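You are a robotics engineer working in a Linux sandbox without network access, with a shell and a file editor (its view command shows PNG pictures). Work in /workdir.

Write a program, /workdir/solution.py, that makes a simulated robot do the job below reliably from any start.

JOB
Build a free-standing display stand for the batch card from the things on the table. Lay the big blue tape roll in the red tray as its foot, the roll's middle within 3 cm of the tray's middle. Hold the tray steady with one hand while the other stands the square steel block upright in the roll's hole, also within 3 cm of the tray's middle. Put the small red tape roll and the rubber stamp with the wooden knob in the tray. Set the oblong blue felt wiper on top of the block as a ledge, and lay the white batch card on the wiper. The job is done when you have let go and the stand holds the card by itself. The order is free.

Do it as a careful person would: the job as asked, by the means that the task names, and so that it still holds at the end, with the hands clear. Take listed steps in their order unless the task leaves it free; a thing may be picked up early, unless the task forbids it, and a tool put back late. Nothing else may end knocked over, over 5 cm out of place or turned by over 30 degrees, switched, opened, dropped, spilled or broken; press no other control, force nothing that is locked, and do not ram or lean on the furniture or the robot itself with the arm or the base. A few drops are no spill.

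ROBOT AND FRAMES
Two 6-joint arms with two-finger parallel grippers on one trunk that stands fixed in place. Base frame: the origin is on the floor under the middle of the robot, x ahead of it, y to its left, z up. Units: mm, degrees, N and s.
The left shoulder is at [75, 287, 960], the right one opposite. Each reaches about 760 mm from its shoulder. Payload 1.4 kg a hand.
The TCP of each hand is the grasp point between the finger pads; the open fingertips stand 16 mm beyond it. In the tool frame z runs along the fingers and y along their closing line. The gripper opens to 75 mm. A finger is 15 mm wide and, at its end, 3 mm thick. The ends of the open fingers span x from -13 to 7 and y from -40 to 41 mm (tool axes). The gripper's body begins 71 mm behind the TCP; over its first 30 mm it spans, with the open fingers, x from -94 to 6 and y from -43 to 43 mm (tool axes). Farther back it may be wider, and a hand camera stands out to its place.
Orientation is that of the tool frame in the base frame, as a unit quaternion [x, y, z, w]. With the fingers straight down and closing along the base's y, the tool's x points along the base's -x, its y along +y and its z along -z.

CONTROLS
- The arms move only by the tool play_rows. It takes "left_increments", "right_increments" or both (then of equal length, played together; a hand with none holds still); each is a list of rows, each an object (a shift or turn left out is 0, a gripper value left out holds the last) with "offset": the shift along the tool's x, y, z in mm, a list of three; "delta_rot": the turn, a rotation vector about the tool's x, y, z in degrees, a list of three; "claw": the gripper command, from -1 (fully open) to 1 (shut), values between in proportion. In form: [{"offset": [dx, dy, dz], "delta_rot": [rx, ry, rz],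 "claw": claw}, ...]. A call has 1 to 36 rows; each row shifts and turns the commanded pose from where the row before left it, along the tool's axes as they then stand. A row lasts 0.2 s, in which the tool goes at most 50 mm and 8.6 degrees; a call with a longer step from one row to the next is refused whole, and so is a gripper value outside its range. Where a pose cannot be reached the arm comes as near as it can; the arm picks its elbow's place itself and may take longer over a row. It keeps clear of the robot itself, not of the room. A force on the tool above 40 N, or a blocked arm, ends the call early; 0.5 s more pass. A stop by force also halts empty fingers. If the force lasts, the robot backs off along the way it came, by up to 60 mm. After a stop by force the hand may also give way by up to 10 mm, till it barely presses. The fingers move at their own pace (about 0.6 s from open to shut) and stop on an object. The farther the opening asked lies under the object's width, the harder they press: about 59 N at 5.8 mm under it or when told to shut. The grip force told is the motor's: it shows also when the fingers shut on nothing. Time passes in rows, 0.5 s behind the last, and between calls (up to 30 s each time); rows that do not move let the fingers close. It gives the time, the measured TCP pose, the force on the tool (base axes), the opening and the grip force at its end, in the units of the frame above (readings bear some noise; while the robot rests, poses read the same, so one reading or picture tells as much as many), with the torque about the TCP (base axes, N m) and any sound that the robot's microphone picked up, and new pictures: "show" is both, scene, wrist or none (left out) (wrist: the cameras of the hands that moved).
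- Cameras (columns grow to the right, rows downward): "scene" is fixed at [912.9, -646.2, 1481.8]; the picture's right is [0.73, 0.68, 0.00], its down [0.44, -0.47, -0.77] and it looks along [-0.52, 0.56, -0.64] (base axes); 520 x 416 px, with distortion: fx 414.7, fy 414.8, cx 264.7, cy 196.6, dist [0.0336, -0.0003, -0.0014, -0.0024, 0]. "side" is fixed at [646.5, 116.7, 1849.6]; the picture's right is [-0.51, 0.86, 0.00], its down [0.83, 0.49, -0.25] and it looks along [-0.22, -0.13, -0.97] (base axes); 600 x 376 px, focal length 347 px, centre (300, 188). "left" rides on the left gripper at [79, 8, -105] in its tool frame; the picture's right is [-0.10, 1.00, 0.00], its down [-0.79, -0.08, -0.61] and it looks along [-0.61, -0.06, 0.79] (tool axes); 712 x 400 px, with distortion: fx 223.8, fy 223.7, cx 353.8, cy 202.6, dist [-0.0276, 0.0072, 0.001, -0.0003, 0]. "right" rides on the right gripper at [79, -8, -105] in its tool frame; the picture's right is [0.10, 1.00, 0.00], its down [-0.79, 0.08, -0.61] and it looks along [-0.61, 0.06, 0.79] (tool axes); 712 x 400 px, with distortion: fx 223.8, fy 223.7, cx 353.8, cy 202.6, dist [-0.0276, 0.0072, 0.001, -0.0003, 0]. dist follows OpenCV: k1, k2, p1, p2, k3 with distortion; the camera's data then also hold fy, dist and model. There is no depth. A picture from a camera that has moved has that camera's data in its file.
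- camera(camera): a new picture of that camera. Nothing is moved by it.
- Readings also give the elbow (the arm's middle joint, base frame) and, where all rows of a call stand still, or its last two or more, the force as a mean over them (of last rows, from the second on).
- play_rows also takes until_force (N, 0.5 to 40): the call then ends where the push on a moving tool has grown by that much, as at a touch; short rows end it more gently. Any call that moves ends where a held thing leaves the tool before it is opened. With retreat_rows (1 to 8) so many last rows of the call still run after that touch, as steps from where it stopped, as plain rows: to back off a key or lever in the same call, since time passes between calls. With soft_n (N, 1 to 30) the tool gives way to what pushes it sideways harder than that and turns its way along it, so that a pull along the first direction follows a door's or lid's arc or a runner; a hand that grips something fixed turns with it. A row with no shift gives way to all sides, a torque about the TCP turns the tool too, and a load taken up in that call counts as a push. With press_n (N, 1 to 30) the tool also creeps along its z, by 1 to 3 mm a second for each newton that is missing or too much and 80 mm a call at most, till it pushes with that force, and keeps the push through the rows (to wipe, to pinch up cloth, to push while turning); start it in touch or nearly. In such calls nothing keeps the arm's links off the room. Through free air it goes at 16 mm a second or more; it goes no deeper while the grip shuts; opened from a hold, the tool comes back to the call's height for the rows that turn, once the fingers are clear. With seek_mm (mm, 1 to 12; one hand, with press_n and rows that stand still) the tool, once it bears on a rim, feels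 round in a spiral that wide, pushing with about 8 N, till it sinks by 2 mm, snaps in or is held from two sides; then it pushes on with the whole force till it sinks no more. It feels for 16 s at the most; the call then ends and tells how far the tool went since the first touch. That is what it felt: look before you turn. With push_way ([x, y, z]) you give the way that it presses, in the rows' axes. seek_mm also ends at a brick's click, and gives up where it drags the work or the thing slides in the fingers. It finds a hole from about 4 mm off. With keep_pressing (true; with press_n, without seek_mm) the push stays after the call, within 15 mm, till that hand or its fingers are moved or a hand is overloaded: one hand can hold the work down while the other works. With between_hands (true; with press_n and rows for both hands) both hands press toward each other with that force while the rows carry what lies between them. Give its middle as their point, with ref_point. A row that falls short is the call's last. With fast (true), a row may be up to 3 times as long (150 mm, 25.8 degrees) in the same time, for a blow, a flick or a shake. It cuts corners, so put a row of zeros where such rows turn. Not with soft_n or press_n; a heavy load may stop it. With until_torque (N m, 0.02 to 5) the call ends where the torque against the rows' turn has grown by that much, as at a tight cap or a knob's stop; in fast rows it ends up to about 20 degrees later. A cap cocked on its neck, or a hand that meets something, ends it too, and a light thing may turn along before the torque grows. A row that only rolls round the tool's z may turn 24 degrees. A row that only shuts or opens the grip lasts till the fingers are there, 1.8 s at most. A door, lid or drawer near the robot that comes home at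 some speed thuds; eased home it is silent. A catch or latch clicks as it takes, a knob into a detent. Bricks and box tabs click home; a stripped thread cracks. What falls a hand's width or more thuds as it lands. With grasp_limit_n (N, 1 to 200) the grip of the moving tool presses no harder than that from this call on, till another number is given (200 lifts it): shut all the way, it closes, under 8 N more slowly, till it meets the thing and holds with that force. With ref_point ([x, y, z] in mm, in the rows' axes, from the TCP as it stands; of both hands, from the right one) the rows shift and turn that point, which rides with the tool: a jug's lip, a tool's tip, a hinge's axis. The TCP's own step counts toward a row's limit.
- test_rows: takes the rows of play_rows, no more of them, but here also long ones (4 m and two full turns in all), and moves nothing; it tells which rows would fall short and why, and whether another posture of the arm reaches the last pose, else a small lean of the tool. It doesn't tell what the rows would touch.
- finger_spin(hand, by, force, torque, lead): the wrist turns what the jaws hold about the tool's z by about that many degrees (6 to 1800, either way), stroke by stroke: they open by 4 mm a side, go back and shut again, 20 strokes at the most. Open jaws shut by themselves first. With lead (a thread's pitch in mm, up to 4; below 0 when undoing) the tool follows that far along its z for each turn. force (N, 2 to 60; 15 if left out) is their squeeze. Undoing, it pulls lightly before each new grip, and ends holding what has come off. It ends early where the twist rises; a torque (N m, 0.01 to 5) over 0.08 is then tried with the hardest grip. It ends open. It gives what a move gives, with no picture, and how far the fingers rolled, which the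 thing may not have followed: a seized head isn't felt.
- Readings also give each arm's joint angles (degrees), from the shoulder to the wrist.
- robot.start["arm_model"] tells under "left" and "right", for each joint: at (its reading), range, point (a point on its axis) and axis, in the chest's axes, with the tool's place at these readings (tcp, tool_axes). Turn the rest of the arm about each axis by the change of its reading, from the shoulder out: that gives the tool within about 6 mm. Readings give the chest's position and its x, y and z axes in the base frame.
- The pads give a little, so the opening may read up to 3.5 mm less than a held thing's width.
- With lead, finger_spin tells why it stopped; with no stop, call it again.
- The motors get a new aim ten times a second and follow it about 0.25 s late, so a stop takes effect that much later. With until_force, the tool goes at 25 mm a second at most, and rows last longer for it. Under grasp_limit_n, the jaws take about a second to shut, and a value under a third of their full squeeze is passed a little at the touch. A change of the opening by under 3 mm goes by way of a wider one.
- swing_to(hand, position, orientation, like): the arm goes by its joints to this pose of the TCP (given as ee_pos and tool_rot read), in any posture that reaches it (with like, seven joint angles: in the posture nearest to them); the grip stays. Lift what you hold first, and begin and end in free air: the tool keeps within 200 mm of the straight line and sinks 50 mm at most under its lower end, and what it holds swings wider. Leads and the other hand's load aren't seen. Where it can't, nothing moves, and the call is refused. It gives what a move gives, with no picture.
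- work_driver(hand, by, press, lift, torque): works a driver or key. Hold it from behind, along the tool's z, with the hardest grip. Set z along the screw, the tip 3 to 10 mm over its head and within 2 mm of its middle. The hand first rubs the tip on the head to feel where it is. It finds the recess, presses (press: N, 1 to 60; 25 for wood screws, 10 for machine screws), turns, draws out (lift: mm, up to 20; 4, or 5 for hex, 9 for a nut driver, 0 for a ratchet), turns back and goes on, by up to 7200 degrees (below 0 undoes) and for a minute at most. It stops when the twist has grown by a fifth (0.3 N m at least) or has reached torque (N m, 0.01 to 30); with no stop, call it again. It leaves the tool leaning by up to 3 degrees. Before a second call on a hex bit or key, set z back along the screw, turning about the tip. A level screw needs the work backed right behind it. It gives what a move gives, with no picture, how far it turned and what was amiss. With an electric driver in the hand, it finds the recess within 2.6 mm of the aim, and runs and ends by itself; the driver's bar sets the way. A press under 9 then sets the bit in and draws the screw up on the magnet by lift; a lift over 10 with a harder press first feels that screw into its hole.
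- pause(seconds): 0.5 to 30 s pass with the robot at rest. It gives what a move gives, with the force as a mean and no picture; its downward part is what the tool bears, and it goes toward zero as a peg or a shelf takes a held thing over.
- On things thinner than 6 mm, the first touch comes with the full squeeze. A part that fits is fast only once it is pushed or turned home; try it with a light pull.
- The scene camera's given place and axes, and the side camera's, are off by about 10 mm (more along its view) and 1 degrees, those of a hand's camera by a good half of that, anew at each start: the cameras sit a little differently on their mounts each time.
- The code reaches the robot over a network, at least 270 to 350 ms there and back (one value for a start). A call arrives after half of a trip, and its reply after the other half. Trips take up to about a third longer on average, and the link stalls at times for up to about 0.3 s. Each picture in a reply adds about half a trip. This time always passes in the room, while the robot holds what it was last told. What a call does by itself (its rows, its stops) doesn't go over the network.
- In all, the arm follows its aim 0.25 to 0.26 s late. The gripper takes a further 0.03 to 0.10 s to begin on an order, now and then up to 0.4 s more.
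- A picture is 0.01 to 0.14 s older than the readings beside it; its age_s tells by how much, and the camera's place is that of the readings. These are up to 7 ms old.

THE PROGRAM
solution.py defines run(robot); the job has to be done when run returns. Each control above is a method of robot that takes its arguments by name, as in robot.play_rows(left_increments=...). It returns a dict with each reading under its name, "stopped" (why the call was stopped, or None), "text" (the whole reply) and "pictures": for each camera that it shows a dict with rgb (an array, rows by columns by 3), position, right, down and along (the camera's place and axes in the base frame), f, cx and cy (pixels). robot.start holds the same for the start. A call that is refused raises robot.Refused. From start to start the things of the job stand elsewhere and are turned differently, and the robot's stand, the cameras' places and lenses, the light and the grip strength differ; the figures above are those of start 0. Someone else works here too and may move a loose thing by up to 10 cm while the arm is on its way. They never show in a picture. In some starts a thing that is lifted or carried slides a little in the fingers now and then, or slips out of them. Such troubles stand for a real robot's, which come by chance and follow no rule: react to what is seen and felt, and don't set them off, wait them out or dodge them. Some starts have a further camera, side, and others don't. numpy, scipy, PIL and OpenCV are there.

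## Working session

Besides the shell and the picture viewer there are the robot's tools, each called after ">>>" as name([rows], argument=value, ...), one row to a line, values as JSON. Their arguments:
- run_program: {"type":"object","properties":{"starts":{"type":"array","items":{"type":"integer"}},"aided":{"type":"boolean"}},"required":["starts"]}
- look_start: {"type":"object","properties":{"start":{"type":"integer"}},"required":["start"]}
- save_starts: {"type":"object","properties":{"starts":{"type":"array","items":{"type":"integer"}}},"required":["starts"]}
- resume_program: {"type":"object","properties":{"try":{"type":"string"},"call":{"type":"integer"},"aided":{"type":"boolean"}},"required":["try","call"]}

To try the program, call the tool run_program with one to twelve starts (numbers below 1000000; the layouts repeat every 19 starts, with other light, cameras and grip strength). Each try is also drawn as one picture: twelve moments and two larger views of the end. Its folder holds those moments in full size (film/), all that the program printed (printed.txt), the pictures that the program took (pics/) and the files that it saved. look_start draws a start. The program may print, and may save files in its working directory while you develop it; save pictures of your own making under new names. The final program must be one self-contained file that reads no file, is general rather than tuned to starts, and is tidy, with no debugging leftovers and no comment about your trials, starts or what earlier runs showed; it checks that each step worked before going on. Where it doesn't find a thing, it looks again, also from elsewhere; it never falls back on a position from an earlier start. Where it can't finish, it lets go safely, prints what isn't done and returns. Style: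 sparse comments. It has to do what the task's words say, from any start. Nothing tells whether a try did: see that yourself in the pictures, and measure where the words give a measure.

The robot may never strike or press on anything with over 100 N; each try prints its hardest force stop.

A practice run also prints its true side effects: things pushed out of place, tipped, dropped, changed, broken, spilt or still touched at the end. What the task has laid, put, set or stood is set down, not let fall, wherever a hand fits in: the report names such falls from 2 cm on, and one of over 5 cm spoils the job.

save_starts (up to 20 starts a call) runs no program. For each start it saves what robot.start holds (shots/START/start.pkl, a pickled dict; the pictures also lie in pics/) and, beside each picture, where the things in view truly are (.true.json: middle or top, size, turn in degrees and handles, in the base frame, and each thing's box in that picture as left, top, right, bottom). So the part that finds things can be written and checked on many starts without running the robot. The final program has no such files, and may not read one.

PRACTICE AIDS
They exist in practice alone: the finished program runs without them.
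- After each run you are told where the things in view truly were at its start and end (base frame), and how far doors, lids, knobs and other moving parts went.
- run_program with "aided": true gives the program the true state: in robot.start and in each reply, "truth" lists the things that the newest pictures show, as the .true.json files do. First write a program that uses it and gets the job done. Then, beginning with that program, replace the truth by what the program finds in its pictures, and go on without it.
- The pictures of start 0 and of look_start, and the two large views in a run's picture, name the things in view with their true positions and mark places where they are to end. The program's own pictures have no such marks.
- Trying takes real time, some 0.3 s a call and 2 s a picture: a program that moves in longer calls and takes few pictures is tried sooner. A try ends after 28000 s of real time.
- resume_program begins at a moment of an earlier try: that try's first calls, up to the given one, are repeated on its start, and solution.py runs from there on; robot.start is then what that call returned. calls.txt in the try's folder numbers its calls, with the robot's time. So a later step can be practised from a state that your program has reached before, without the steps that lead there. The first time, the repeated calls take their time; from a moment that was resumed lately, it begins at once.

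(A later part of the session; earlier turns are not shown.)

>>> run_program(starts=[4,6,7,8,10,11,13,14,15,16,17,18], aided=true)

```text
start 4: the program ran to its end; ended at 455 s after 229 calls; force stops 0; side effects: none; picture: runs/013_start4/film.png
truly, at the start (base frame, mm): masking tape middle [538.0, -339.0, 792.0], turned -158.0 degrees; reject tray middle [479.0, 30.0, 805.0], turned 158.0 degrees; height gauge block middle [526.0, 283.0, 825.0], turned -17.0 degrees; insulating tape middle [510.0, 397.0, 789.0], turned -175.0 degrees; rubber stamp middle [413.0, -453.0, 819.0], turned 169.0 degrees; felt wiper middle [397.0, -305.0, 801.0], turned 166.0 degrees; batch card middle [410.0, 290.0, 811.0], turned -90.0 degrees; thermal paste tub middle [410.0, 290.0, 795.0], turned -90.0 degrees; main switch middle [425.0, -707.0, 852.0], turned to 0.0 degrees (shut -90.0, open 0.0); feed start button middle [400.0, -780.0, 847.0], slid to -0.0 (shut 0.0, open 5.0); feed stop button middle [400.0, -840.0, 847.0], slid to -0.0 (shut 0.0, open 5.0); clamp switch middle [660.0, -508.0, 838.0], turned to -45.0 degrees (shut -45.0, open 45.0); feed speed switch middle [480.0, -820.0, 853.0], turned to -45.0 degrees (shut -45.0, open 45.0); cell call button middle [660.0, -440.0, 832.0], slid to -0.0 (shut 0.0, open 5.0)
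truly, at the end (base frame, mm): masking tape middle [481.0, 31.0, 796.0], turned -117.0 degrees; reject tray middle [480.0, 30.0, 805.0], turned 158.0 degrees; height gauge block middle [481.0, 30.0, 829.0], turned -37.0 degrees; insulating tape middle [378.0, 57.0, 793.0], turned 122.0 degrees; rubber stamp middle [549.0, -46.0, 823.0], turned -142.0 degrees; felt wiper middle [481.0, 32.0, 896.0], turned -142.0 degrees; batch card middle [480.0, 31.0, 918.0], turned -132.0 degrees; thermal paste tub middle [410.0, 290.0, 795.0], turned -90.0 degrees; main switch middle [425.0, -707.0, 852.0], turned to 0.0 degrees (shut -90.0, open 0.0); feed start button middle [400.0, -780.0, 847.0], slid to -0.0 (shut 0.0, open 5.0)
truly, parts that move: main switch turns from -90 (shut) to 0 (open) degrees: 0 at the start, 0 to 0 on the way, 0 at the end; feed start button slides from 0 (shut) to 5 (open) mm: -0 at the start, -0 to -0 on the way, -0 at the end; feed stop button slides from 0 (shut) to 5 (open) mm: -0 at the start, -0 to -0 on the way, -0 at the end; clamp switch turns from -45 (shut) to 45 (open) degrees: -45 at the start, -45 to -45 on the way, -45 at the end; feed speed switch turns from -45 (shut) to 45 (open) degrees: -45 at the start, -45 to -45 on the way, -45 at the end; cell call button slides from 0 (shut) to 5 (open) mm: -0 at the start, -0 to -0 on the way, -0 at the end; pusher back button slides from 0 (shut) to 5 (open) mm: -0 at the start, -0 to -0 on the way, -0 at the end; stack press button slides from 0 (shut) to 5 (open) mm: -0 at the start, -0 to -0 on the way, -0 at the end
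Trouble: the red roll is not seen where it was
The stand holds the card.

start 6: the program ran to its end; ended at 392 s after 201 calls; force stops 0; side effects: none; picture: runs/013_start6/film.png
truly, at the start (base frame, mm): masking tape middle [558.0, -415.0, 792.0], turned -6.0 degrees; reject tray middle [475.0, -152.0, 805.0], turned 25.0 degrees; height gauge block middle [503.0, 50.0, 825.0], turned -147.0 degrees; insulating tape middle [519.0, 300.0, 789.0], turned 140.0 degrees; rubber stamp middle [439.0, -477.0, 819.0], turned -14.0 degrees; felt wiper middle [398.0, -371.0, 801.0], turned 160.0 degrees; batch card middle [410.0, 190.0, 811.0], turned -90.0 degrees; thermal paste tub middle [410.0, 190.0, 795.0], turned -90.0 degrees; main switch middle [425.0, -807.0, 852.0], turned to 0.0 degrees (shut -90.0, open 0.0); busbar middle [525.0, 563.0, 787.0], turned -87.0 degrees; busbar middle [573.0, 563.0, 787.0], turned -91.0 degrees; feed start button middle [400.0, -880.0, 847.0], slid to -0.0 (shut 0.0, open 5.0)
truly, at the end (base frame, mm): masking tape middle [478.0, -150.0, 796.0], turned 31.0 degrees; reject tray middle [475.0, -152.0, 805.0], turned 26.0 degrees; height gauge block middle [478.0, -151.0, 829.0], turned -155.0 degrees; insulating tape middle [372.0, -161.0, 793.0], turned 86.0 degrees; rubber stamp middle [559.0, -81.0, 823.0], turned 26.0 degrees; felt wiper middle [479.0, -150.0, 896.0], turned -159.0 degrees; batch card middle [477.0, -150.0, 918.0], turned -100.0 degrees; thermal paste tub middle [410.0, 190.0, 795.0], turned -90.0 degrees; busbar middle [525.0, 563.0, 787.0], turned -87.0 degrees; mica board middle [415.0, 690.0, 781.0], turned -88.0 degrees; busbar middle [525.0, 619.0, 787.0], turned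 -93.0 degrees; busbar middle [573.0, 563.0, 787.0], turned -91.0 degrees; busbar tray middle [550.0, 620.0, 790.0], turned -90.0 degrees; busbar middle [525.0, 675.0, 787.0], turned -94.0 degrees; busbar middle [573.0, 619.0, 787.0], turned -94.0 degrees; pusher back button middle [660.0, -430.0, 832.0], slid to -0.0 (shut 0.0, open 5.0)
truly, parts that move: main switch turns from -90 (shut) to 0 (open) degrees: 0 at the start, 0 to 0 on the way, 0 at the end; feed start button slides from 0 (shut) to 5 (open) mm: -0 at the start, -0 to -0 on the way, -0 at the end; pusher back button slides from 0 (shut) to 5 (open) mm: -0 at the start, -0 to -0 on the way, -0 at the end; stack press button slides from 0 (shut) to 5 (open) mm: -0 at the start, -0 to -0 on the way, -0 at the end; cell call button slides from 0 (shut) to 5 (open) mm: -0 at the start, -0 to -0 on the way, -0 at the end; clamp switch turns from -45 (shut) to 45 (open) degrees: -45 at the start, -45 to -45 on the way, -45 at the end; middle cupboard right door turns from 0 (shut) to 110 (open) degrees: 0 at the start, 0 to 0 on the way, 0 at the end; stack pusher slides from 90 (shut) to -500 (open) mm: 0 at the start, 0 to 0 on the way, 0 at the end
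The stand holds the card.

start 7: the program ran to its end; ended at 395 s after 211 calls; force stops 0; side effects: none; picture: runs/013_start7/film.png
truly, at the start (base frame, mm): masking tape middle [555.0, -348.0, 792.0], turned -101.0 degrees; reject tray middle [518.0, -149.0, 805.0], turned 6.0 degrees; height gauge block middle [473.0, 24.0, 825.0], turned -21.0 degrees; insulating tape middle [631.0, 274.0, 789.0], turned 3.0 degrees; rubber stamp middle [415.0, -504.0, 819.0], turned 152.0 degrees; felt wiper middle [379.0, -345.0, 801.0], turned -164.0 degrees; batch card middle [410.0, 190.0, 811.0], turned -90.0 degrees; thermal paste tub middle [410.0, 190.0, 795.0], turned -90.0 degrees; main switch middle [425.0, -807.0, 852.0], turned to 0.0 degrees (shut -90.0, open 0.0); busbar middle [525.0, 563.0, 787.0], turned -87.0 degrees; busbar middle [573.0, 563.0, 787.0], turned -91.0 degrees
truly, at the end (base frame, mm): masking tape middle [522.0, -149.0, 796.0], turned -82.0 degrees; reject tray middle [519.0, -150.0, 805.0], turned 6.0 degrees; height gauge block middle [522.0, -148.0, 829.0], turned -68.0 degrees; insulating tape middle [418.0, -126.0, 793.0], turned -31.0 degrees; rubber stamp middle [418.0, -199.0, 823.0], turned -164.0 degrees; felt wiper middle [522.0, -148.0, 896.0], turned -164.0 degrees; batch card middle [522.0, -147.0, 918.0], turned -89.0 degrees; thermal paste tub middle [410.0, 190.0, 795.0], turned -90.0 degrees; busbar middle [525.0, 563.0, 787.0], turned -87.0 degrees; mica board middle [415.0, 690.0, 781.0], turned -88.0 degrees; busbar middle [525.0, 619.0, 787.0], turned -93.0 degrees; busbar middle [573.0, 563.0, 787.0], turned -91.0 degrees; busbar tray middle [550.0, 620.0, 790.0], turned -90.0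 degrees; pusher back button middle [660.0, -430.0, 832.0], slid to -0.0 (shut 0.0, open 5.0); busbar middle [573.0, 619.0, 787.0], turned -94.0 degrees; busbar middle [525.0, 675.0, 787.0], turned -94.0 degrees
truly, parts that move: main switch turns from -90 (shut) to 0 (open) degrees: 0 at the start, 0 to 0 on the way, 0 at the end; pusher back button slides from 0 (shut) to 5 (open) mm: -0 at the start, -0 to -0 on the way, -0 at the end; stack press button slides from 0 (shut) to 5 (open) mm: -0 at the start, -0 to -0 on the way, -0 at the end; cell call button slides from 0 (shut) to 5 (open) mm: -0 at the start, -0 to -0 on the way, -0 at the end; clamp switch turns from -45 (shut) to 45 (open) degrees: -45 at the start, -45 to -45 on the way, -45 at the end; middle cupboard right door turns from 0 (shut) to 110 (open) degrees: 0 at the start, 0 to 0 on the way, 0 at the end; middle cupboard left door turns from 0 (shut) to 110 (open) degrees: 0 at the start, 0 to 0 on the way, 0 at the end; stack pusher slides from 90 (shut) to -500 (open) mm: 0 at the start, 0 to 0 on the way, 0 at the end
The stand holds the card.

start 8: the program ran to its end; ended at 406 s after 219 calls; force stops 0; side effects: none; picture: runs/013_start8/film.png
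truly, at the start (base frame, mm): masking tape middle [586.0, -395.0, 792.0], turned 167.0 degrees; reject tray middle [542.0, -71.0, 805.0], turned 160.0 degrees; height gauge block middle [619.0, 189.0, 825.0], turned -39.0 degrees; insulating tape middle [561.0, 421.0, 789.0], turned -54.0 degrees; rubber stamp middle [421.0, -436.0, 819.0], turned -105.0 degrees; felt wiper middle [445.0, -299.0, 801.0], turned 13.0 degrees; batch card middle [460.0, 240.0, 811.0], turned -90.0 degrees; thermal paste tub middle [460.0, 240.0, 795.0], turned -90.0 degrees; main switch middle [475.0, -757.0, 852.0], turned to 0.0 degrees (shut -90.0, open 0.0); feed start button middle [450.0, -830.0, 847.0], slid to -0.0 (shut 0.0, open 5.0)
truly, at the end (base frame, mm): masking tape middle [543.0, -70.0, 796.0], turned -160.0 degrees; reject tray middle [542.0, -71.0, 805.0], turned 160.0 degrees; height gauge block middle [541.0, -66.0, 829.0], turned -39.0 degrees; insulating tape middle [446.0, -25.0, 793.0], turned -115.0 degrees; rubber stamp middle [603.0, -148.0, 823.0], turned -60.0 degrees; felt wiper middle [542.0, -66.0, 896.0], turned 27.0 degrees; batch card middle [542.0, -67.0, 918.0], turned -108.0 degrees; thermal paste tub middle [460.0, 240.0, 795.0], turned -90.0 degrees; busbar middle [575.0, 613.0, 787.0], turned -87.0 degrees
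truly, parts that move: main switch turns from -90 (shut) to 0 (open) degrees: 0 at the start, 0 to 0 on the way, 0 at the end; feed start button slides from 0 (shut) to 5 (open) mm: -0 at the start, -0 to -0 on the way, -0 at the end; pusher back button slides from 0 (shut) to 5 (open) mm: -0 at the start, -0 to -0 on the way, -0 at the end; stack press button slides from 0 (shut) to 5 (open) mm: -0 at the start, -0 to -0 on the way, -0 at the end; cell call button slides from 0 (shut) to 5 (open) mm: -0 at the start, -0 to -0 on the way, -0 at the end; clamp switch turns from -45 (shut) to 45 (open) degrees: -45 at the start, -45 to -45 on the way, -45 at the end; middle cupboard right door turns from 0 (shut) to 110 (open) degrees: 0 at the start, 0 to 0 on the way, 0 at the end; middle cupboard left door turns from 0 (shut) to 110 (open) degrees: 0 at the start, 0 to 0 on the way, 0 at the end
The stand holds the card.

start 10: the program ran to its end; ended at 454 s after 249 calls; force stops 0; side effects: none; picture: runs/013_start10/film.png
truly, at the start (base frame, mm): masking tape middle [521.0, -396.0, 792.0], turned 91.0 degrees; reject tray middle [543.0, -87.0, 805.0], turned 104.0 degrees; height gauge block middle [506.0, 134.0, 825.0], turned -72.0 degrees; insulating tape middle [650.0, 302.0, 789.0], turned -68.0 degrees; rubber stamp middle [383.0, -571.0, 819.0], turned 125.0 degrees; felt wiper middle [379.0, -351.0, 801.0], turned 60.0 degrees; batch card middle [410.0, 190.0, 811.0], turned -90.0 degrees; thermal paste tub middle [410.0, 190.0, 795.0], turned -90.0 degrees; main switch middle [425.0, -807.0, 852.0], turned to 0.0 degrees (shut -90.0, open 0.0)
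truly, at the end (base frame, mm): masking tape middle [541.0, -86.0, 796.0], turned 134.0 degrees; reject tray middle [540.0, -86.0, 805.0], turned 104.0 degrees; height gauge block middle [506.0, 134.0, 825.0], turned -72.0 degrees; insulating tape middle [650.0, 302.0, 789.0], turned -68.0 degrees; rubber stamp middle [383.0, -571.0, 819.0], turned 125.0 degrees; felt wiper middle [379.0, -351.0, 801.0], turned 60.0 degrees; batch card middle [410.0, 190.0, 811.0], turned -90.0 degrees; thermal paste tub middle [410.0, 190.0, 795.0], turned -90.0 degrees; busbar middle [525.0, 563.0, 787.0], turned -87.0 degrees; mica board middle [415.0, 690.0, 781.0], turned -88.0 degrees; busbar middle [525.0, 619.0, 787.0], turned -93.0 degrees; busbar middle [573.0, 563.0, 787.0], turned -91.0 degrees; busbar tray middle [550.0, 620.0, 790.0], turned -90.0 degrees; busbar middle [525.0, 675.0, 787.0], turned -94.0 degrees; busbar middle [573.0, 619.0, 787.0], turned -94.0 degrees
truly, parts that move: main switch turns from -90 (shut) to 0 (open) degrees: 0 at the start, 0 to 0 on the way, 0 at the end; pusher back button slides from 0 (shut) to 5 (open) mm: -0 at the start, -0 to -0 on the way, -0 at the end; stack press button slides from 0 (shut) to 5 (open) mm: -0 at the start, -0 to -0 on the way, -0 at the end; cell call button slides from 0 (shut) to 5 (open) mm: -0 at the start, -0 to -0 on the way, -0 at the end; clamp switch turns from -45 (shut) to 45 (open) degrees: -45 at the start, -45 to -45 on the way, -45 at the end; stack pusher slides from 90 (shut) to -500 (open) mm: 0 at the start, 0 to 0 on the way, 0 at the end
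Trouble: the right hand does not get to its place
Trouble: the left hand does not get to its place
Trouble: the right hand does not get to its place
Trouble: the right hand does not get to its place
Not done: block, red roll, stamp, wiper, card

start 11: the program ran to its end; ended at 224 s after 97 calls; force stops 0; side effects: none; picture: runs/013_start11/film.png
truly, at the start (base frame, mm): masking tape middle [591.0, -411.0, 792.0], turned -48.0 degrees; reject tray middle [520.0, 7.0, 805.0], turned -166.0 degrees; height gauge block middle [699.0, 186.0, 825.0], turned 41.0 degrees; insulating tape middle [609.0, 409.0, 789.0], turned 18.0 degrees; rubber stamp middle [446.0, -426.0, 819.0], turned 61.0 degrees; felt wiper middle [489.0, -213.0, 801.0], turned -94.0 degrees; batch card middle [460.0, 240.0, 811.0], turned -90.0 degrees; thermal paste tub middle [460.0, 240.0, 795.0], turned -90.0 degrees; main switch middle [475.0, -757.0, 852.0], turned to 0.0 degrees (shut -90.0, open 0.0); feed start button middle [450.0, -830.0, 847.0], slid to -0.0 (shut 0.0, open 5.0)
truly, at the end (base frame, mm): masking tape middle [526.0, 9.0, 796.0], turned 4.0 degrees; reject tray middle [520.0, 7.0, 805.0], turned -166.0 degrees; height gauge block middle [699.0, 186.0, 825.0], turned 41.0 degrees; insulating tape middle [609.0, 409.0, 789.0], turned 18.0 degrees; rubber stamp middle [446.0, -426.0, 819.0], turned 61.0 degrees; felt wiper middle [489.0, -213.0, 801.0], turned -94.0 degrees; batch card middle [460.0, 240.0, 811.0], turned -90.0 degrees; thermal paste tub middle [460.0, 240.0, 795.0], turned -90.0 degrees; main switch middle [475.0, -757.0, 852.0], turned to 0.0 degrees (shut -90.0, open 0.0); busbar middle [575.0, 613.0, 787.0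], turned -87.0 degrees
truly, parts that move: main switch turns from -90 (shut) to 0 (open) degrees: 0 at the start, 0 to 0 on the way, 0 at the end; feed start button slides from 0 (shut) to 5 (open) mm: -0 at the start, -0 to -0 on the way, -0 at the end; pusher back button slides from 0 (shut) to 5 (open) mm: -0 at the start, -0 to -0 on the way, -0 at the end; stack press button slides from 0 (shut) to 5 (open) mm: -0 at the start, -0 to -0 on the way, -0 at the end; cell call button slides from 0 (shut) to 5 (open) mm: -0 at the start, -0 to -0 on the way, -0 at the end; clamp switch turns from -45 (shut) to 45 (open) degrees: -45 at the start, -45 to -45 on the way, -45 at the end; feed speed switch turns from -45 (shut) to 45 (open) degrees: -45 at the start, -45 to -45 on the way, -45 at the end; feed stop button slides from 0 (shut) to 5 (open) mm: -0 at the start, -0 to -0 on the way, -0 at the end
Trouble: there is no way to take the block
Trouble: there is no way to take the block
Trouble: there is no way to take the block
Trouble: there is no way to take the block
Not done: block, red roll, stamp, wiper, card

start 13: the program ran to its end; ended at 406 s after 212 calls; force stops 0; side effects: none; picture: runs/013_start13/film.png
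truly, at the start (base frame, mm): masking tape middle [581.0, -288.0, 792.0], turned 86.0 degrees; reject tray middle [543.0, -65.0, 805.0], turned -179.0 degrees; height gauge block middle [605.0, 232.0, 825.0], turned -180.0 degrees; insulating tape middle [605.0, 462.0, 789.0], turned 123.0 degrees; rubber stamp middle [557.0, -434.0, 819.0], turned 104.0 degrees; felt wiper middle [454.0, -216.0, 801.0], turned -1.0 degrees; batch card middle [460.0, 290.0, 811.0], turned -90.0 degrees; main switch middle [475.0, -707.0, 852.0], turned to 0.0 degrees (shut -90.0, open 0.0); thermal paste tub middle [460.0, 290.0, 795.0], turned -90.0 degrees; feed start button middle [450.0, -780.0, 847.0], slid to -0.0 (shut 0.0, open 5.0)
truly, at the end (base frame, mm): masking tape middle [546.0, -63.0, 796.0], turned 115.0 degrees; reject tray middle [543.0, -64.0, 805.0], turned -179.0 degrees; height gauge block middle [546.0, -64.0, 829.0], turned 142.0 degrees; insulating tape middle [451.0, -107.0, 793.0], turned 74.0 degrees; rubber stamp middle [434.0, -29.0, 823.0], turned 161.0 degrees; felt wiper middle [547.0, -62.0, 896.0], turned 26.0 degrees; batch card middle [545.0, -63.0, 918.0], turned -89.0 degrees; thermal paste tub middle [460.0, 290.0, 795.0], turned -90.0 degrees; main switch middle [475.0, -707.0, 852.0], turned to 0.0 degrees (shut -90.0, open 0.0)
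truly, parts that move: main switch turns from -90 (shut) to 0 (open) degrees: 0 at the start, 0 to 0 on the way, 0 at the end; feed start button slides from 0 (shut) to 5 (open) mm: -0 at the start, -0 to -0 on the way, -0 at the end; pusher back button slides from 0 (shut) to 5 (open) mm: -0 at the start, -0 to -0 on the way, -0 at the end; stack press button slides from 0 (shut) to 5 (open) mm: -0 at the start, -0 to -0 on the way, -0 at the end; cell call button slides from 0 (shut) to 5 (open) mm: -0 at the start, -0 to -0 on the way, -0 at the end; clamp switch turns from -45 (shut) to 45 (open) degrees: -45 at the start, -45 to -45 on the way, -45 at the end; feed speed switch turns from -45 (shut) to 45 (open) degrees: -45 at the start, -45 to -45 on the way, -45 at the end; feed stop button slides from 0 (shut) to 5 (open) mm: -0 at the start, -0 to -0 on the way, -0 at the end
The stand holds the card.

start 14: the program ran to its end; ended at 421 s after 219 calls; force stops 0; side effects: none; picture: runs/013_start14/film.png
truly, at the start (base frame, mm): masking tape middle [647.0, -306.0, 792.0], turned 26.0 degrees; reject tray middle [634.0, 12.0, 805.0], turned -100.0 degrees; height gauge block middle [632.0, 258.0, 825.0], turned 69.0 degrees; insulating tape middle [745.0, 415.0, 789.0], turned -93.0 degrees; rubber stamp middle [468.0, -465.0, 819.0], turned -173.0 degrees; felt wiper middle [496.0, -271.0, 801.0], turned 158.0 degrees; batch card middle [510.0, 290.0, 811.0], turned -90.0 degrees; thermal paste tub middle [510.0, 290.0, 795.0], turned -90.0 degrees; main switch middle [525.0, -707.0, 852.0], turned to 0.0 degrees (shut -90.0, open 0.0); feed start button middle [500.0, -780.0, 847.0], slid to -0.0 (shut 0.0, open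 5.0)
truly, at the end (base frame, mm): masking tape middle [639.0, 16.0, 796.0], turned 27.0 degrees; reject tray middle [634.0, 12.0, 805.0], turned -100.0 degrees; height gauge block middle [639.0, 15.0, 829.0], turned 65.0 degrees; insulating tape middle [604.0, -96.0, 793.0], turned -133.0 degrees; rubber stamp middle [598.0, 112.0, 823.0], turned -108.0 degrees; felt wiper middle [639.0, 18.0, 896.0], turned -150.0 degrees; batch card middle [638.0, 20.0, 918.0], turned -114.0 degrees; thermal paste tub middle [510.0, 290.0, 795.0], turned -90.0 degrees; main switch middle [525.0, -707.0, 852.0], turned to 0.0 degrees (shut -90.0, open 0.0)
truly, parts that move: main switch turns from -90 (shut) to 0 (open) degrees: 0 at the start, 0 to 0 on the way, 0 at the end; feed start button slides from 0 (shut) to 5 (open) mm: -0 at the start, -0 to -0 on the way, -0 at the end; pusher back button slides from 0 (shut) to 5 (open) mm: -0 at the start, -0 to -0 on the way, -0 at the end; stack press button slides from 0 (shut) to 5 (open) mm: -0 at the start, -0 to -0 on the way, -0 at the end; cell call button slides from 0 (shut) to 5 (open) mm: -0 at the start, -0 to -0 on the way, -0 at the end; clamp switch turns from -45 (shut) to 45 (open) degrees: -45 at the start, -45 to -45 on the way, -45 at the end; feed stop button slides from 0 (shut) to 5 (open) mm: -0 at the start, -0 to -0 on the way, -0 at the end; feed speed switch turns from -45 (shut) to 45 (open) degrees: -45 at the start, -45 to -45 on the way, -45 at the end
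The stand holds the card.

start 15: the program ran to its end; ended at 397 s after 213 calls; force stops 0; side effects: none; picture: runs/013_start15/film.png
truly, at the start (base frame, mm): masking tape middle [547.0, -291.0, 792.0], turned -168.0 degrees; reject tray middle [505.0, -70.0, 805.0], turned -2.0 degrees; height gauge block middle [547.0, 230.0, 825.0], turned -19.0 degrees; insulating tape middle [467.0, 436.0, 789.0], turned 38.0 degrees; rubber stamp middle [512.0, -393.0, 819.0], turned 11.0 degrees; felt wiper middle [393.0, -278.0, 801.0], turned 143.0 degrees; batch card middle [410.0, 290.0, 811.0], turned -90.0 degrees; thermal paste tub middle [410.0, 290.0, 795.0], turned -90.0 degrees; main switch middle [425.0, -707.0, 852.0], turned to 0.0 degrees (shut -90.0, open 0.0); feed start button middle [400.0, -780.0, 847.0], slid to -0.0 (shut 0.0, open 5.0); feed stop button middle [400.0, -840.0, 847.0], slid to -0.0 (shut 0.0, open 5.0); feed speed switch middle [480.0, -820.0, 853.0], turned to -45.0 degrees (shut -45.0, open 45.0); clamp switch middle [660.0, -508.0, 838.0], turned to -45.0 degrees (shut -45.0, open 45.0)
truly, at the end (base frame, mm): masking tape middle [509.0, -69.0, 796.0], turned -139.0 degrees; reject tray middle [506.0, -69.0, 805.0], turned -2.0 degrees; height gauge block middle [508.0, -69.0, 829.0], turned -36.0 degrees; insulating tape middle [411.0, -28.0, 793.0], turned -35.0 degrees; rubber stamp middle [399.0, -103.0, 823.0], turned 50.0 degrees; felt wiper middle [507.0, -68.0, 896.0], turned -157.0 degrees; batch card middle [505.0, -71.0, 918.0], turned -97.0 degrees; thermal paste tub middle [410.0, 290.0, 795.0], turned -90.0 degrees; main switch middle [425.0, -707.0, 852.0], turned to 0.0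 degrees (shut -90.0, open 0.0); busbar middle [525.0, 663.0, 787.0], turned -87.0 degrees; stack press button middle [660.0, -385.0, 832.0], slid to -0.0 (shut 0.0, open 5.0); cell call button middle [660.0, -440.0, 832.0], slid to -0.0 (shut 0.0, open 5.0); pusher back button middle [660.0, -330.0, 832.0], slid to -0.0 (shut 0.0, open 5.0); feed start button middle [400.0, -780.0, 847.0], slid to -0.0 (shut 0.0, open 5.0); clamp switch middle [660.0, -508.0, 838.0], turned to -45.0 degrees (shut -45.0, open 45.0)
truly, parts that move: main switch turns from -90 (shut) to 0 (open) degrees: 0 at the start, 0 to 0 on the way, 0 at the end; feed start button slides from 0 (shut) to 5 (open) mm: -0 at the start, -0 to -0 on the way, -0 at the end; feed stop button slides from 0 (shut) to 5 (open) mm: -0 at the start, -0 to -0 on the way, -0 at the end; feed speed switch turns from -45 (shut) to 45 (open) degrees: -45 at the start, -45 to -45 on the way, -45 at the end; clamp switch turns from -45 (shut) to 45 (open) degrees: -45 at the start, -45 to -45 on the way, -45 at the end; stack pusher slides from 90 (shut) to -500 (open) mm: 0 at the start, 0 to 0 on the way, 0 at the end; pusher back button slides from 0 (shut) to 5 (open) mm: -0 at the start, -0 to -0 on the way, -0 at the end; stack press button slides from 0 (shut) to 5 (open) mm: -0 at the start, -0 to -0 on the way, -0 at the end
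The stand holds the card.

start 16: the program ran to its end; ended at 425 s after 226 calls; force stops 0; side effects: none; picture: runs/013_start16/film.png
truly, at the start (base frame, mm): masking tape middle [625.0, -349.0, 792.0], turned -125.0 degrees; reject tray middle [580.0, 76.0, 805.0], turned -4.0 degrees; height gauge block middle [669.0, 240.0, 825.0], turned 148.0 degrees; insulating tape middle [663.0, 386.0, 789.0], turned 93.0 degrees; rubber stamp middle [541.0, -472.0, 819.0], turned -137.0 degrees; felt wiper middle [493.0, -283.0, 801.0], turned 71.0 degrees; batch card middle [510.0, 290.0, 811.0], turned -90.0 degrees; thermal paste tub middle [510.0, 290.0, 795.0], turned -90.0 degrees; main switch middle [525.0, -707.0, 852.0], turned to 0.0 degrees (shut -90.0, open 0.0); feed start button middle [500.0, -780.0, 847.0], slid to -0.0 (shut 0.0, open 5.0)
truly, at the end (base frame, mm): masking tape middle [579.0, 77.0, 796.0], turned -65.0 degrees; reject tray middle [579.0, 76.0, 805.0], turned -5.0 degrees; height gauge block middle [578.0, 76.0, 829.0], turned 155.0 degrees; insulating tape middle [482.0, 43.0, 793.0], turned 69.0 degrees; rubber stamp middle [478.0, 126.0, 823.0], turned -74.0 degrees; felt wiper middle [579.0, 77.0, 896.0], turned 35.0 degrees; batch card middle [579.0, 77.0, 918.0], turned -75.0 degrees; thermal paste tub middle [510.0, 290.0, 795.0], turned -90.0 degrees; main switch middle [525.0, -707.0, 852.0], turned to 0.0 degrees (shut -90.0, open 0.0)
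truly, parts that move: main switch turns from -90 (shut) to 0 (open) degrees: 0 at the start, 0 to 0 on the way, 0 at the end; feed start button slides from 0 (shut) to 5 (open) mm: -0 at the start, -0 to -0 on the way, -0 at the end; pusher back button slides from 0 (shut) to 5 (open) mm: -0 at the start, -0 to -0 on the way, -0 at the end; stack press button slides from 0 (shut) to 5 (open) mm: -0 at the start, -0 to -0 on the way, -0 at the end; cell call button slides from 0 (shut) to 5 (open) mm: -0 at the start, -0 to -0 on the way, -0 at the end; clamp switch turns from -45 (shut) to 45 (open) degrees: -45 at the start, -45 to -45 on the way, -45 at the end; feed stop button slides from 0 (shut) to 5 (open) mm: -0 at the start, -0 to -0 on the way, -0 at the end; feed speed switch turns from -45 (shut) to 45 (open) degrees: -45 at the start, -45 to -45 on the way, -45 at the end
The stand holds the card.

start 17: the program ran to its end; ended at 474 s after 246 calls; force stops 0; side effects: none; picture: runs/013_start17/film.png
truly, at the start (base frame, mm): masking tape middle [603.0, -314.0, 792.0], turned 11.0 degrees; reject tray middle [552.0, -106.0, 805.0], turned 3.0 degrees; height gauge block middle [628.0, 138.0, 825.0], turned 179.0 degrees; insulating tape middle [663.0, 312.0, 789.0], turned -96.0 degrees; rubber stamp middle [561.0, -534.0, 819.0], turned 173.0 degrees; felt wiper middle [444.0, -336.0, 801.0], turned 36.0 degrees; batch card middle [460.0, 190.0, 811.0], turned -90.0 degrees; thermal paste tub middle [460.0, 190.0, 795.0], turned -90.0 degrees; main switch middle [475.0, -807.0, 852.0], turned to 0.0 degrees (shut -90.0, open 0.0); busbar middle [575.0, 563.0, 787.0], turned -87.0 degrees
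truly, at the end (base frame, mm): masking tape middle [552.0, -106.0, 796.0], turned 38.0 degrees; reject tray middle [552.0, -106.0, 805.0], turned 3.0 degrees; height gauge block middle [552.0, -104.0, 829.0], turned 139.0 degrees; insulating tape middle [461.0, -151.0, 793.0], turned -124.0 degrees; rubber stamp middle [444.0, -73.0, 823.0], turned -125.0 degrees; felt wiper middle [552.0, -102.0, 896.0], turned 23.0 degrees; batch card middle [553.0, -102.0, 918.0], turned -87.0 degrees; thermal paste tub middle [460.0, 190.0, 795.0], turned -90.0 degrees; busbar middle [575.0, 563.0, 787.0], turned -87.0 degrees; mica board middle [465.0, 690.0, 781.0], turned -88.0 degrees; busbar middle [575.0, 619.0, 787.0], turned -93.0 degrees
truly, parts that move: main switch turns from -90 (shut) to 0 (open) degrees: 0 at the start, 0 to 0 on the way, 0 at the end; pusher back button slides from 0 (shut) to 5 (open) mm: -0 at the start, -0 to -0 on the way, -0 at the end; stack press button slides from 0 (shut) to 5 (open) mm: -0 at the start, -0 to -0 on the way, -0 at the end; cell call button slides from 0 (shut) to 5 (open) mm: -0 at the start, -0 to -0 on the way, -0 at the end; clamp switch turns from -45 (shut) to 45 (open) degrees: -45 at the start, -45 to -45 on the way, -45 at the end; feed start button slides from 0 (shut) to 5 (open) mm: -0 at the start, -0 to -0 on the way, -0 at the end; middle cupboard right door turns from 0 (shut) to 110 (open) degrees: 0 at the start, 0 to 0 on the way, 0 at the end; stack pusher slides from 90 (shut) to -500 (open) mm: 0 at the start, 0 to 0 on the way, 0 at the end
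Trouble: the blue roll has moved
The stand holds the card.

start 18: the program ran to its end; ended at 461 s after 244 calls; force stops 0; side effects: none; picture: runs/013_start18/film.png
truly, at the start (base frame, mm): masking tape middle [624.0, -301.0, 792.0], turned 107.0 degrees; reject tray middle [600.0, -39.0, 805.0], turned -35.0 degrees; height gauge block middle [643.0, 233.0, 825.0], turned 114.0 degrees; insulating tape middle [611.0, 390.0, 789.0], turned -29.0 degrees; rubber stamp middle [652.0, -442.0, 819.0], turned 148.0 degrees; felt wiper middle [485.0, -276.0, 801.0], turned -32.0 degrees; batch card middle [510.0, 240.0, 811.0], turned -90.0 degrees; thermal paste tub middle [510.0, 240.0, 795.0], turned -90.0 degrees; main switch middle [525.0, -757.0, 852.0], turned to 0.0 degrees (shut -90.0, open 0.0)
truly, at the end (base frame, mm): masking tape middle [604.0, -37.0, 796.0], turned 122.0 degrees; reject tray middle [601.0, -39.0, 805.0], turned -35.0 degrees; height gauge block middle [602.0, -36.0, 829.0], turned 50.0 degrees; insulating tape middle [537.0, 53.0, 793.0], turned -64.0 degrees; rubber stamp middle [502.0, -14.0, 823.0], turned -157.0 degrees; felt wiper middle [602.0, -33.0, 896.0], turned 25.0 degrees; batch card middle [602.0, -33.0, 918.0], turned -55.0 degrees; thermal paste tub middle [510.0, 240.0, 795.0], turned -90.0 degrees
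truly, parts that move: main switch turns from -90 (shut) to 0 (open) degrees: 0 at the start, 0 to 0 on the way, 0 at the end; pusher back button slides from 0 (shut) to 5 (open) mm: -0 at the start, -0 to -0 on the way, -0 at the end; stack press button slides from 0 (shut) to 5 (open) mm: -0 at the start, -0 to -0 on the way, -0 at the end; cell call button slides from 0 (shut) to 5 (open) mm: -0 at the start, -0 to -0 on the way, -0 at the end; clamp switch turns from -45 (shut) to 45 (open) degrees: -45 at the start, -45 to -45 on the way, -45 at the end; feed start button slides from 0 (shut) to 5 (open) mm: -0 at the start, -0 to -0 on the way, -0 at the end; middle cupboard right door turns from 0 (shut) to 110 (open) degrees: 0 at the start, 0 to 0 on the way, 0 at the end; middle cupboard left door turns from 0 (shut) to 110 (open) degrees: 0 at the start, 0 to 0 on the way, 0 at the end
Trouble: the fingers missed the card
The stand holds the card.
```

```bash
cd /workdir && cat dev/lg.py && grep -n "PRINT\|>>\|close_in\|best" runs/013_start10/log.txt | sed -n 1,75p | cut -c1-150
```

```text
import sys,re,glob
# lg.py RUN before after [filter-thing] : context around each trouble
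d=glob.glob('/workdir/runs/'+sys.argv[1])[0]; b,a=int(sys.argv[2]),int(sys.argv[3]); keep=sys.argv[4].split(',') if len(sys.argv)>4 else []
pat=sys.argv[5] if len(sys.argv)>5 else 'PRINT Trouble'
L=open(d+'/log.txt').read().split('\n'); out=[]
for l in L:
    if l.startswith('  L'):
        it=re.findall(r'\w\w:[\w ]{4,5} [\d.]+/\d+/\d+!?',l); l=l[:6]+' '+' '.join(i for i in it if any(k in i for k in keep))
    elif l.startswith('     err'):
        out[-1]+=' | '+' '.join(i for i in re.findall(r'[\w ]{3,5}\([^)]*\)',l) if any(k in i for k in keep)); continue
    out.append(re.sub(r'\[ ','[',re.sub(' +',' ',l)))
show=sorted({j for i,l in enumerate(out) if re.search(pat,l) for j in range(max(i-b,0),min(i+a+1,len(out)))}); p=-2
for j in show:
    if j!=p+1: print('--')
    print(out[j][:210]); p=j
1:>> run []
9:>> build []
10:>> survey []
41:>> transfer ['blue roll']
42:  .. best ('left', 'blue roll', 100.0, 'tilt 40', [-44, 62, 56, 21, 2, 0]) 0.0s
43:  .. best ('right', 'blue roll', 0.0, 'tilt 20', [19, 51, 71, 32, 2, -1]) 0.1s
44:>> pick ['right', 'blue roll']
45:>> grasp ['right', 'blue roll']
52:  .. close_in [ 0.7  0.4  0.5  0.1 -0.   0. ] 0.2s
56:  .. close_in [ 0.6  0.4 -0.3 -0.3  0.4  0.4] 0.1s
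62:  .. best ('right', 'blue roll', 0.0, 'tilt 20', [19, 51, 71, 33, 2, -1]) 0.1s
63:>> set_down ['right', 'blue roll', 'tray']
74:  .. close_in [ 2.4  0.7  3.3  0.2  1.  -0.3] 0.8s
80:  .. close_in [-2.4 -0.2 -2.2 -0.1 -0.2 -0.1] 0.8s
83:>> let_go ['right']
88:>> transfer ['block']
89:  .. best ('left', 'block', 0.7, 'tilt 45', [-40, 55, 61, 18, 3, -1]) 0.1s
90:  .. best ('right', 'block', 0.5, 'tilt 45', [25, 30, 105, -6, -1, 4]) 0.1s
92:>> hold_tray ['left']
93:  .. best ('left', 'tray', 41.8, 'tilt 60', [-47, 33, 118, -13, 49, -39]) 0.1s
94:>> grasp ['left', 'tray']
101:  .. close_in [-0.6 -0.4 -0.6  0.1 -0.2  0.1] 0.2s
108:  .. close_in [ 1.7  1.7  0.3  0.2  0.1 -0.2] 0.3s
110:>> pick ['right', 'block']
111:>> grasp ['right', 'block']
135:PRINT Trouble: the right hand does not get to its place
136:>> free_hands []
137:>> let_go ['right']
140:>> let_go ['left']
146:>> build []
147:>> survey []
183:>> transfer ['block']
184:  .. best ('left', 'block', 0.7, 'tilt 45', [-40, 55, 61, 18, 2, -1]) 0.1s
185:  .. best ('right', 'block', 0.5, 'tilt 45', [25, 30, 105, -6, -1, 4]) 0.1s
188:>> hold_tray ['left']
189:  .. best ('left', 'tray', 43.9, 'tilt 60', [-47, 32, 119, -12, 49, -40]) 0.1s
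190:>> grasp ['left', 'tray']
200:  .. close_in [ 0.6  2.8 -2.2  0.2  0.1 -0.2] 0.4s
216:PRINT Trouble: the left hand does not get to its place
217:>> free_hands []
218:>> let_go ['left']
224:>> build []
225:>> survey []
260:>> transfer ['block']
261:  .. best ('left', 'block', 0.7, 'tilt 45', [-39, 54, 63, 17, -1, 3]) 0.1s
262:  .. best ('right', 'block', 0.5, 'tilt 45', [25, 29, 106, -7, -1, 4]) 0.1s
265:>> hold_tray ['left']
266:  .. best ('left', 'tray', 41.9, 'tilt 60', [-48, 32, 119, -11, 50, -42]) 0.1s
267:>> grasp ['left', 'tray']
280:  .. close_in [ 2.1  3.1 -0.7  0.2  0.1  0.1] 0.5s
296:  .. close_in [ 1.6  2.6  0.2 -0.1  0.3  0.4] 0.9s
298:>> pick ['right', 'block']
299:>> grasp ['right', 'block']
329:PRINT Trouble: the right hand does not get to its place
330:>> free_hands []
331:>> let_go ['right']
335:>> let_go ['left']
341:>> build []
342:>> survey []
377:>> transfer ['block']
378:  .. best ('left', 'block', 0.7, 'tilt 45', [-39, 54, 63, 17, -1, 3]) 0.1s
379:  .. best ('right', 'block', 0.5, 'tilt 45', [25, 29, 106, -7, -1, 4]) 0.1s
382:>> hold_tray ['left']
383:  .. best ('left', 'tray', 42.5, 'tilt 60', [-47, 32, 119, -12, 50, -41]) 0.1s
384:>> grasp ['left', 'tray']
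397:  .. close_in [ 1.9  2.8 -0.   0.2  0.2 -0. ] 0.5s
407:  .. close_in [-0.3  0.8  0.   0.1  0.1 -0. ] 0.6s
409:>> pick ['right', 'block']
410:>> grasp ['right', 'block']
452:PRINT Trouble: the right hand does not get to its place
453:>> free_hands []
454:>> let_go ['right']
458:>> let_go ['left']
464:PRINT Not done: block, red roll, stamp, wiper, card
```

```bash
cd /workdir && grep -n "best\|FIND mach" runs/013_start11/log.txt | head -8 | cut -c1-200; python dev/lg.py 013_start4 14 3 'red r'; python dev/lg.py 013_start17 14 3 'blue,tray'; python dev/lg.py 013_start18 16 3 'card'
```

```text
38:FIND machine new [(1.07, [714, -432, 780], 0), (0.97, [714, -432, 780], 0), (-0.57, [330, 240, 780], 0), (-0.71, [724, -442, 780], 0)] 0.8s
42:  .. best ('left', 'blue roll', 100.0, 'tilt 25', [-36, 57, 63, 38, -3, 1]) 0.0s
43:  .. best ('right', 'blue roll', 0.0, 'tilt 25', [38, 58, 59, 37, 1, -2]) 0.1s
74:  .. best ('right', 'blue roll', 0.0, 'tilt 25', [38, 58, 59, 38, 1, -2]) 0.1s
96:  .. best ('left', 'block', 100.0, 'tilt 65', [-31, 38, 111, -32, -1, -4]) 0.0s
97:  .. best ('right', 'block', 100.0, 'tilt 30', [33, 52, 61, 37, 1, -2]) 0.0s
130:FIND machine was 1.38 [] 0.0s
134:  .. best ('left', 'block', 100.0, 'tilt 65', [-31, 38, 111, -32, -2, -4]) 0.0s
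--
>> let_go ['right']
#92 t178.1 right 3 pos [312 28 813] q [50 25 117 7 11 -15] lag [0. -0.1 0.2 -0. -0.2 -0.3] mm [0.1 1.1 0.4] F [0 -1 1] gap 36.2 0.0
#93 t181.3 right 12 pos [304 8 873] q [48 14 117 19 12 -16] lag [0. 0.1 -0.6 0.4 0.1 -0.1] mm [-0.9 -1.3 -1.9] F [-1 0 -2] gap 36.2 0.0
>> transfer ['red roll']
 .. best ('left', 'red roll', 0.0, 'tilt 20', [-39, 26, 113, 17, -1, 0]) 0.1s
 .. best ('right', 'red roll', 100.0, 'tilt 20', [48, 52, 69, 42, 1, 0]) 0.0s
#94 t186.6 right 20 pos [249 -395 1008] q [-25 -9 106 78 4 -25] lag [-0. 0.1 -0.2 0.2 0.2 0.1] mm [-0.3 -0.4 -0.5] F [0 0 -3] gap 36.2 0.0
>> pick ['left', 'red roll']
>> grasp ['left', 'red roll']
#95 t191.8 left 21 pos [495 396 875] q [13 30 92 35 0 0] lag [0. -0. -0.3 -0. -0.1 -0.2] mm [-1.7 0.1 -1.6] F [3 0 0] gap 75.0 0.1
 L29 le:red r 1.00/400/1 | red r(14,8,0|0)
#97 t194.7 left 7 pos [503 399 838] q [13 34 94 29 0 -1] lag [0.1 0. 0.1 -0. -0. 0.3] mm [0.8 -0.9 0.7] F [0 0 1] gap 75.0 0.0
 L30 le:red r 0.00/451/0! | red r(80,-63,0|0)
 L31 sc:red r 0.00/162/0! ri:red r 0.00/148/0! | red r(80,-63,0|0)
PRINT Trouble: the red roll is not seen where it was
>> free_hands []
>> let_go ['left']
#102 t198.9 left 3 pos [503 399 838] q [13 34 94 29 0 -1] lag [0.1 0. 0.1 -0. -0.1 0. ] mm [0.4 -0.1 0.3] F [1 0 3] gap 75.0 0.0
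--
FIND stamp was 1.49 [] 0.1s
FIND machine new [(1.22, [710, -492, 780], 0), (0.96, [720, -486, 780], 0), (0.95, [718, -487, 780], 0), (-0.42, [729, -502, 780], 0)] 0.7s
FIND card new [(3.84, [462, 192, 810], 0), (3.84, [461, 195, 810], 0), (3.84, [462, 191, 810], 0), (3.26, [462, 201, 810], 0)] 15.1s
FIND block new [(0.84, [630, 140, 780], 0), (-0.23, [370, -126, 780], 0), (-0.33, [411, -236, 780], 0), (-0.62, [410, 69, 780], 0)] 8.9s
>> transfer ['blue roll']
 .. best ('left', 'blue roll', 100.0, 'tilt 40', [-43, 64, 54, 22, -8, 8]) 0.0s
 .. best ('right', 'blue roll', 0.0, 'tilt 20', [16, 55, 63, 40, 1, 3]) 0.1s
>> pick ['right', 'blue roll']
>> grasp ['right', 'blue roll']
#17 t67.7 right 20 pos [582 -360 872] q [-7 52 55 52 0 8] lag [-0. -0.1 0.4 -0.4 0.1 -0.2] mm [-0. 0.3 1.2] F [-9 1 -2] gap 47.9 0.1
 L9 r ri:tray 0.79/399/2 ri:blue 0.95/699/0 | blue (-1,-1,0|0)  tray(0,1,0|-0)
#19 t70.6 right 7 pos [587 -358 831] q [-7 55 58 46 0 8] lag [-0. 0.2 -0.9 0.5 -0.1 0. ] mm [-1.8 0.7 -2.8] F [0 -1 2] gap 47.9 0.0
 L10 ri:tray 0.62/394/0 ri:blue 0.02/696/0! | blue (8,58,0|0)  tray(0,1,0|0)
 L11 sc:tray 1.00/388/0 sc:blue 0.02/170/0! si:tray 0.98/328/0 si:blue 0.00/109/0! le:tray 0.89/420/0 le:blue 0.78/183/18 | blue (-5,7,0|0)  tray(0,1,-0|0)
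PRINT Trouble: the blue roll has moved
>> free_hands []
>> let_go ['right']
#24 t75.0 right 3 pos [587 -358 831] q [-7 55 58 46 0 8] lag [-0. -0.1 0. -0. 0.1 -0. ] mm [-0.2 0.2 -0.7] F [-1 0 1] gap 47.9 0.0
--
>> grasp ['left', 'card']
#178 t333.9 left 24 pos [447 339 836] q [31 41 117 -2 -69 -32] lag [-0. 0.3 -0.6 0.8 -0.6 0.7] mm [-0.2 0.4 -0.5] F [1 0 2] gap 26.5 0.1
 L57 le:card 0.96/301/0 |  card(-7,-1,-0|0)
#180 t336.7 left 7 pos [473 318 824] q [26 46 115 -14 -68 -42] lag [-0.1 -0.2 0.5 0.4 0.8 0.2] mm [1.9 1.1 2.5] F [-2 0 2] gap 26.5 0.1
 L58 le:card 0.96/342/0 |  card(-6,-1,-0|0)
#182 t338.9 left 4 pos [468 313 817] q [26 45 116 -13 -66 -41] lag [0.1 0. -0.7 -0. -0.3 -0.2] mm [-3.3 -2.1 -2.8] F [0 1 -1] gap 26.5 0.0
 L59 le:card 0.97/333/0 |  card(-6,-1,-0|0)
#184 t341.0 left 4 pos [473 316 821] q [26 46 115 -12 -67 -40] lag [-0. -0.1 1. -1.2 -0.1 -0.7] mm [2.4 1.5 0.8] F [-1 -2 1] gap 26.5 0.0
 L60 le:card 0.96/342/0 |  card(-6,-1,-0|0)
 .. close_in [-2.6 -1.4 0.4 -0.1 0.1 0.4] 0.5s
#186 t343.8 left 7 pos [492 294 810] q [22 48 114 -22 -64 -48] lag [-0.1 0.3 -0. 0.3 0.1 0. ] mm [0.7 0.9 2.1] F [-1 0 3] gap 26.5 0.1
 L61 le:card 0.87/383/0 |  card(-6,-1,-0|0)
#188 t345.9 left 4 pos [491 292 807] q [21 49 114 -22 -64 -48] lag [0.1 -0. -0.1 -0.1 -0.1 0.2] mm [-0.5 -0.9 -0.7] F [-2 -1 2] gap 26.5 0.0
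 L62 le:card 0.85/353/0 |  card(-6,-1,-0|0)
 .. close_in [1. -0.2 0.7 -0.1 0.1 -0.3] 0.3s
#190 t349.1 left 3 pos [492 291 812] q [21 49 114 -23 -66 -49] lag [0.1 -0.2 0.5 1.2 1.5 0.7] mm [1.9 -1.2 5.1] F [0 1 1] gap 6.2 11.1
PRINT Trouble: the fingers missed the card
>> free_hands []
>> let_go ['left']
#191 t350.7 left 3 pos [491 291 808] q [21 49 114 -21 -65 -48] lag [0.1 -0.3 0.5 -0.3 0.7 0. ] mm [0.1 -1.1 0.9] F [0 0 1] gap 26.9 0.0
```

```bash
cd /workdir && for d in runs/013_start* runs/012_start*; do echo -n "$d "; awk '/>> transfer .*card/{f=1} f&&/best.*card/&&!/100.0/{printf "%s %s %s | ",$3,$5,$7} /grasp .*card/{g=1;n=0} g&&/close_in/{n++} g&&n==2&&/^#/{k++; sub(/.*mm/,""); printf "%s ; ",$0; if(k==3){g=0;k=0}}' $d/log.txt | tr -s ' ' | sed 's/F \[[^]]*\]//g'; echo; done | cut -c1-250
```

```text
runs/013_start10 
runs/013_start11 
runs/013_start13 ('left', 2.1, 90', | ('right', 2.4, 90', | [ 1.4 -1.6 5.3]  gap 4.9 10.4 ; [ 1.2 -1. 5.6]  gap 4.9 9.9 ; [-1.5 -2.4 -1.4]  gap 2.0 17.6 ; ('left', 0.9, 90', | 
runs/013_start14 ('left', 2.1, 90', | ('right', 1.9, 90', | [ 4.3 6.3 19.6]  gap 1.9 17.4 ; [ 4. 6.4 19.7]  gap 2.0 17.1 ; [-1.7 0.7 -1.7]  gap 2.1 17.8 ; ('right', 0.8, 90', | 
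runs/013_start15 ('left', 2.4, 90', | ('right', 2.7, 90', | [ 3. -2.6 10.9]  gap 3.1 15.7 ; [ 3. -2.6 10.9]  gap 3.1 15.3 ; [ 0.4 -3.1 2.6]  gap 1.9 9.7 ; ('left', 1.1, 90', | 
runs/013_start16 ('left', 3.4, 90', | ('right', 4.8, 90', | [ 0.8 -3.1 10.2]  gap 4.6 14.1 ; [ 0.8 -3.1 10.2]  gap 4.6 13.3 ; [ 0.9 -1.2 3. ]  gap 1.5 18.5 ; ('left', 1.1, 90', | 
runs/013_start17 ('left', 2.2, 90', | ('right', 2.6, 90', | [ 0.8 -1. 6.8]  gap 4.5 17.2 ; [ 0.7 -1.1 7.1]  gap 4.2 16.3 ; [-2. -2.8 -2. ]  gap 1.9 17.4 ; ('left', 1.0, 90', | 
runs/013_start18 ('left', 2.1, 90', | ('right', 2.8, 90', | [ 1.9 -1.2 5.1]  gap 6.2 11.1 ; [ 0.1 -1.1 0.9]  gap 26.9 0.0 ; [-0.8 -0.2 -1.9]  gap 26.9 0.1 ; ('left', 2.1, 90', | ('right', 2.8, 90', | [-0.8 -2. 7.1]  gap 3.4 20.4 ; [-0.8 -2. 7.1]  gap
runs/013_start4 ('left', 3.4, 90', | ('right', 2.8, 90', | [ 5.9 6.9 19. ]  gap 3.5 15.3 ; [ 5.9 6.9 19. ]  gap 3.5 14.8 ; [2.9 1.1 6.9]  gap 1.9 13.1 ; ('right', 1.2, 90', | 
runs/013_start6 ('left', 2.3, 90', | ('right', 5.6, 90', | [-0.8 -1.6 7.1]  gap 4.0 19.4 ; [-0.8 -2.3 7.7]  gap 3.8 18.6 ; [-0.1 -1.2 -0.4]  gap 1.8 19.3 ; ('left', 1.0, 90', | 
runs/013_start7 ('left', 2.2, 90', | ('right', 2.7, 90', | [-0.1 -1.7 7.5]  gap 3.2 23.6 ; [-0.1 -1.9 7.9]  gap 3.4 22.9 ; [-1.9 -2.6 -1.1]  gap 1.8 15.2 ; ('left', 0.9, 90', | 
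runs/013_start8 ('left', 2.5, 90', | ('right', 2.6, 90', | [ 0.3 -1.1 9.9]  gap 4.7 12.2 ; [ 0.3 -1.1 9.9]  gap 4.7 12.4 ; [-1.4 -1. -0.1]  gap 1.7 19.0 ; ('left', 1.2, 90', | 
runs/012_start0 ('left', 2.3, 90', | ('right', 2.1, 90', | [ 4.3 6.9 22. ]  gap 1.9 ; [ 4.5 7.2 23.1]  gap 2.0 ; [ 0.6 -0.9 -0.9]  gap 2.0 ; ('right', 0.8, 90', | 
runs/012_start12 ('left', 1.9, 90', | ('right', 2.4, 90', | [ 2.8 -0.5 7.5]  gap 4.6 ; [ 2.7 -0.7 7.8]  gap 4.4 ; [-0.7 -1.8 -0.5]  gap 2.0 ; ('left', 0.7, 90', | 
runs/012_start2 ('left', 2.4, 90', | ('right', 2.5, 90', | [ 1.2 -3.2 9.8]  gap 3.7 ; [ 1.3 -3.8 9.8]  gap 3.8 ; [-1.3 -3.4 2.4]  gap 1.7 ; ('left', 1.2, 90', | 
runs/012_start3 ('left', 2.8, 90', | ('right', 4.1, 90', | [2.9 0.2 7.8]  gap 4.3 ; [ 2.9 -0.4 7.9]  gap 4.3 ; [-4.9 -2.1 -1.9]  gap 1.9 ; ('left', 1.5, 90', | 
runs/012_start5 ('left', 2.1, 90', | ('right', 2.0, 90', | [ 3.5 4.3 14.6]  gap 3.3 ; [ 3.4 4.2 14.2]  gap 3.3 ; [-0. -1. 0.2]  gap 1.9 ; ('right', 0.8, 87', | 
runs/012_start9 ('left', 1.9, 90', | ('right', 2.1, 90', | [ 2.1 -1.1 10.4]  gap 3.5 ; [ 2.1 -1.1 10.4]  gap 3.5 ; [ 0.7 -0.6 0.7]  gap 1.9 ; ('left', 0.7, 90', | 
```

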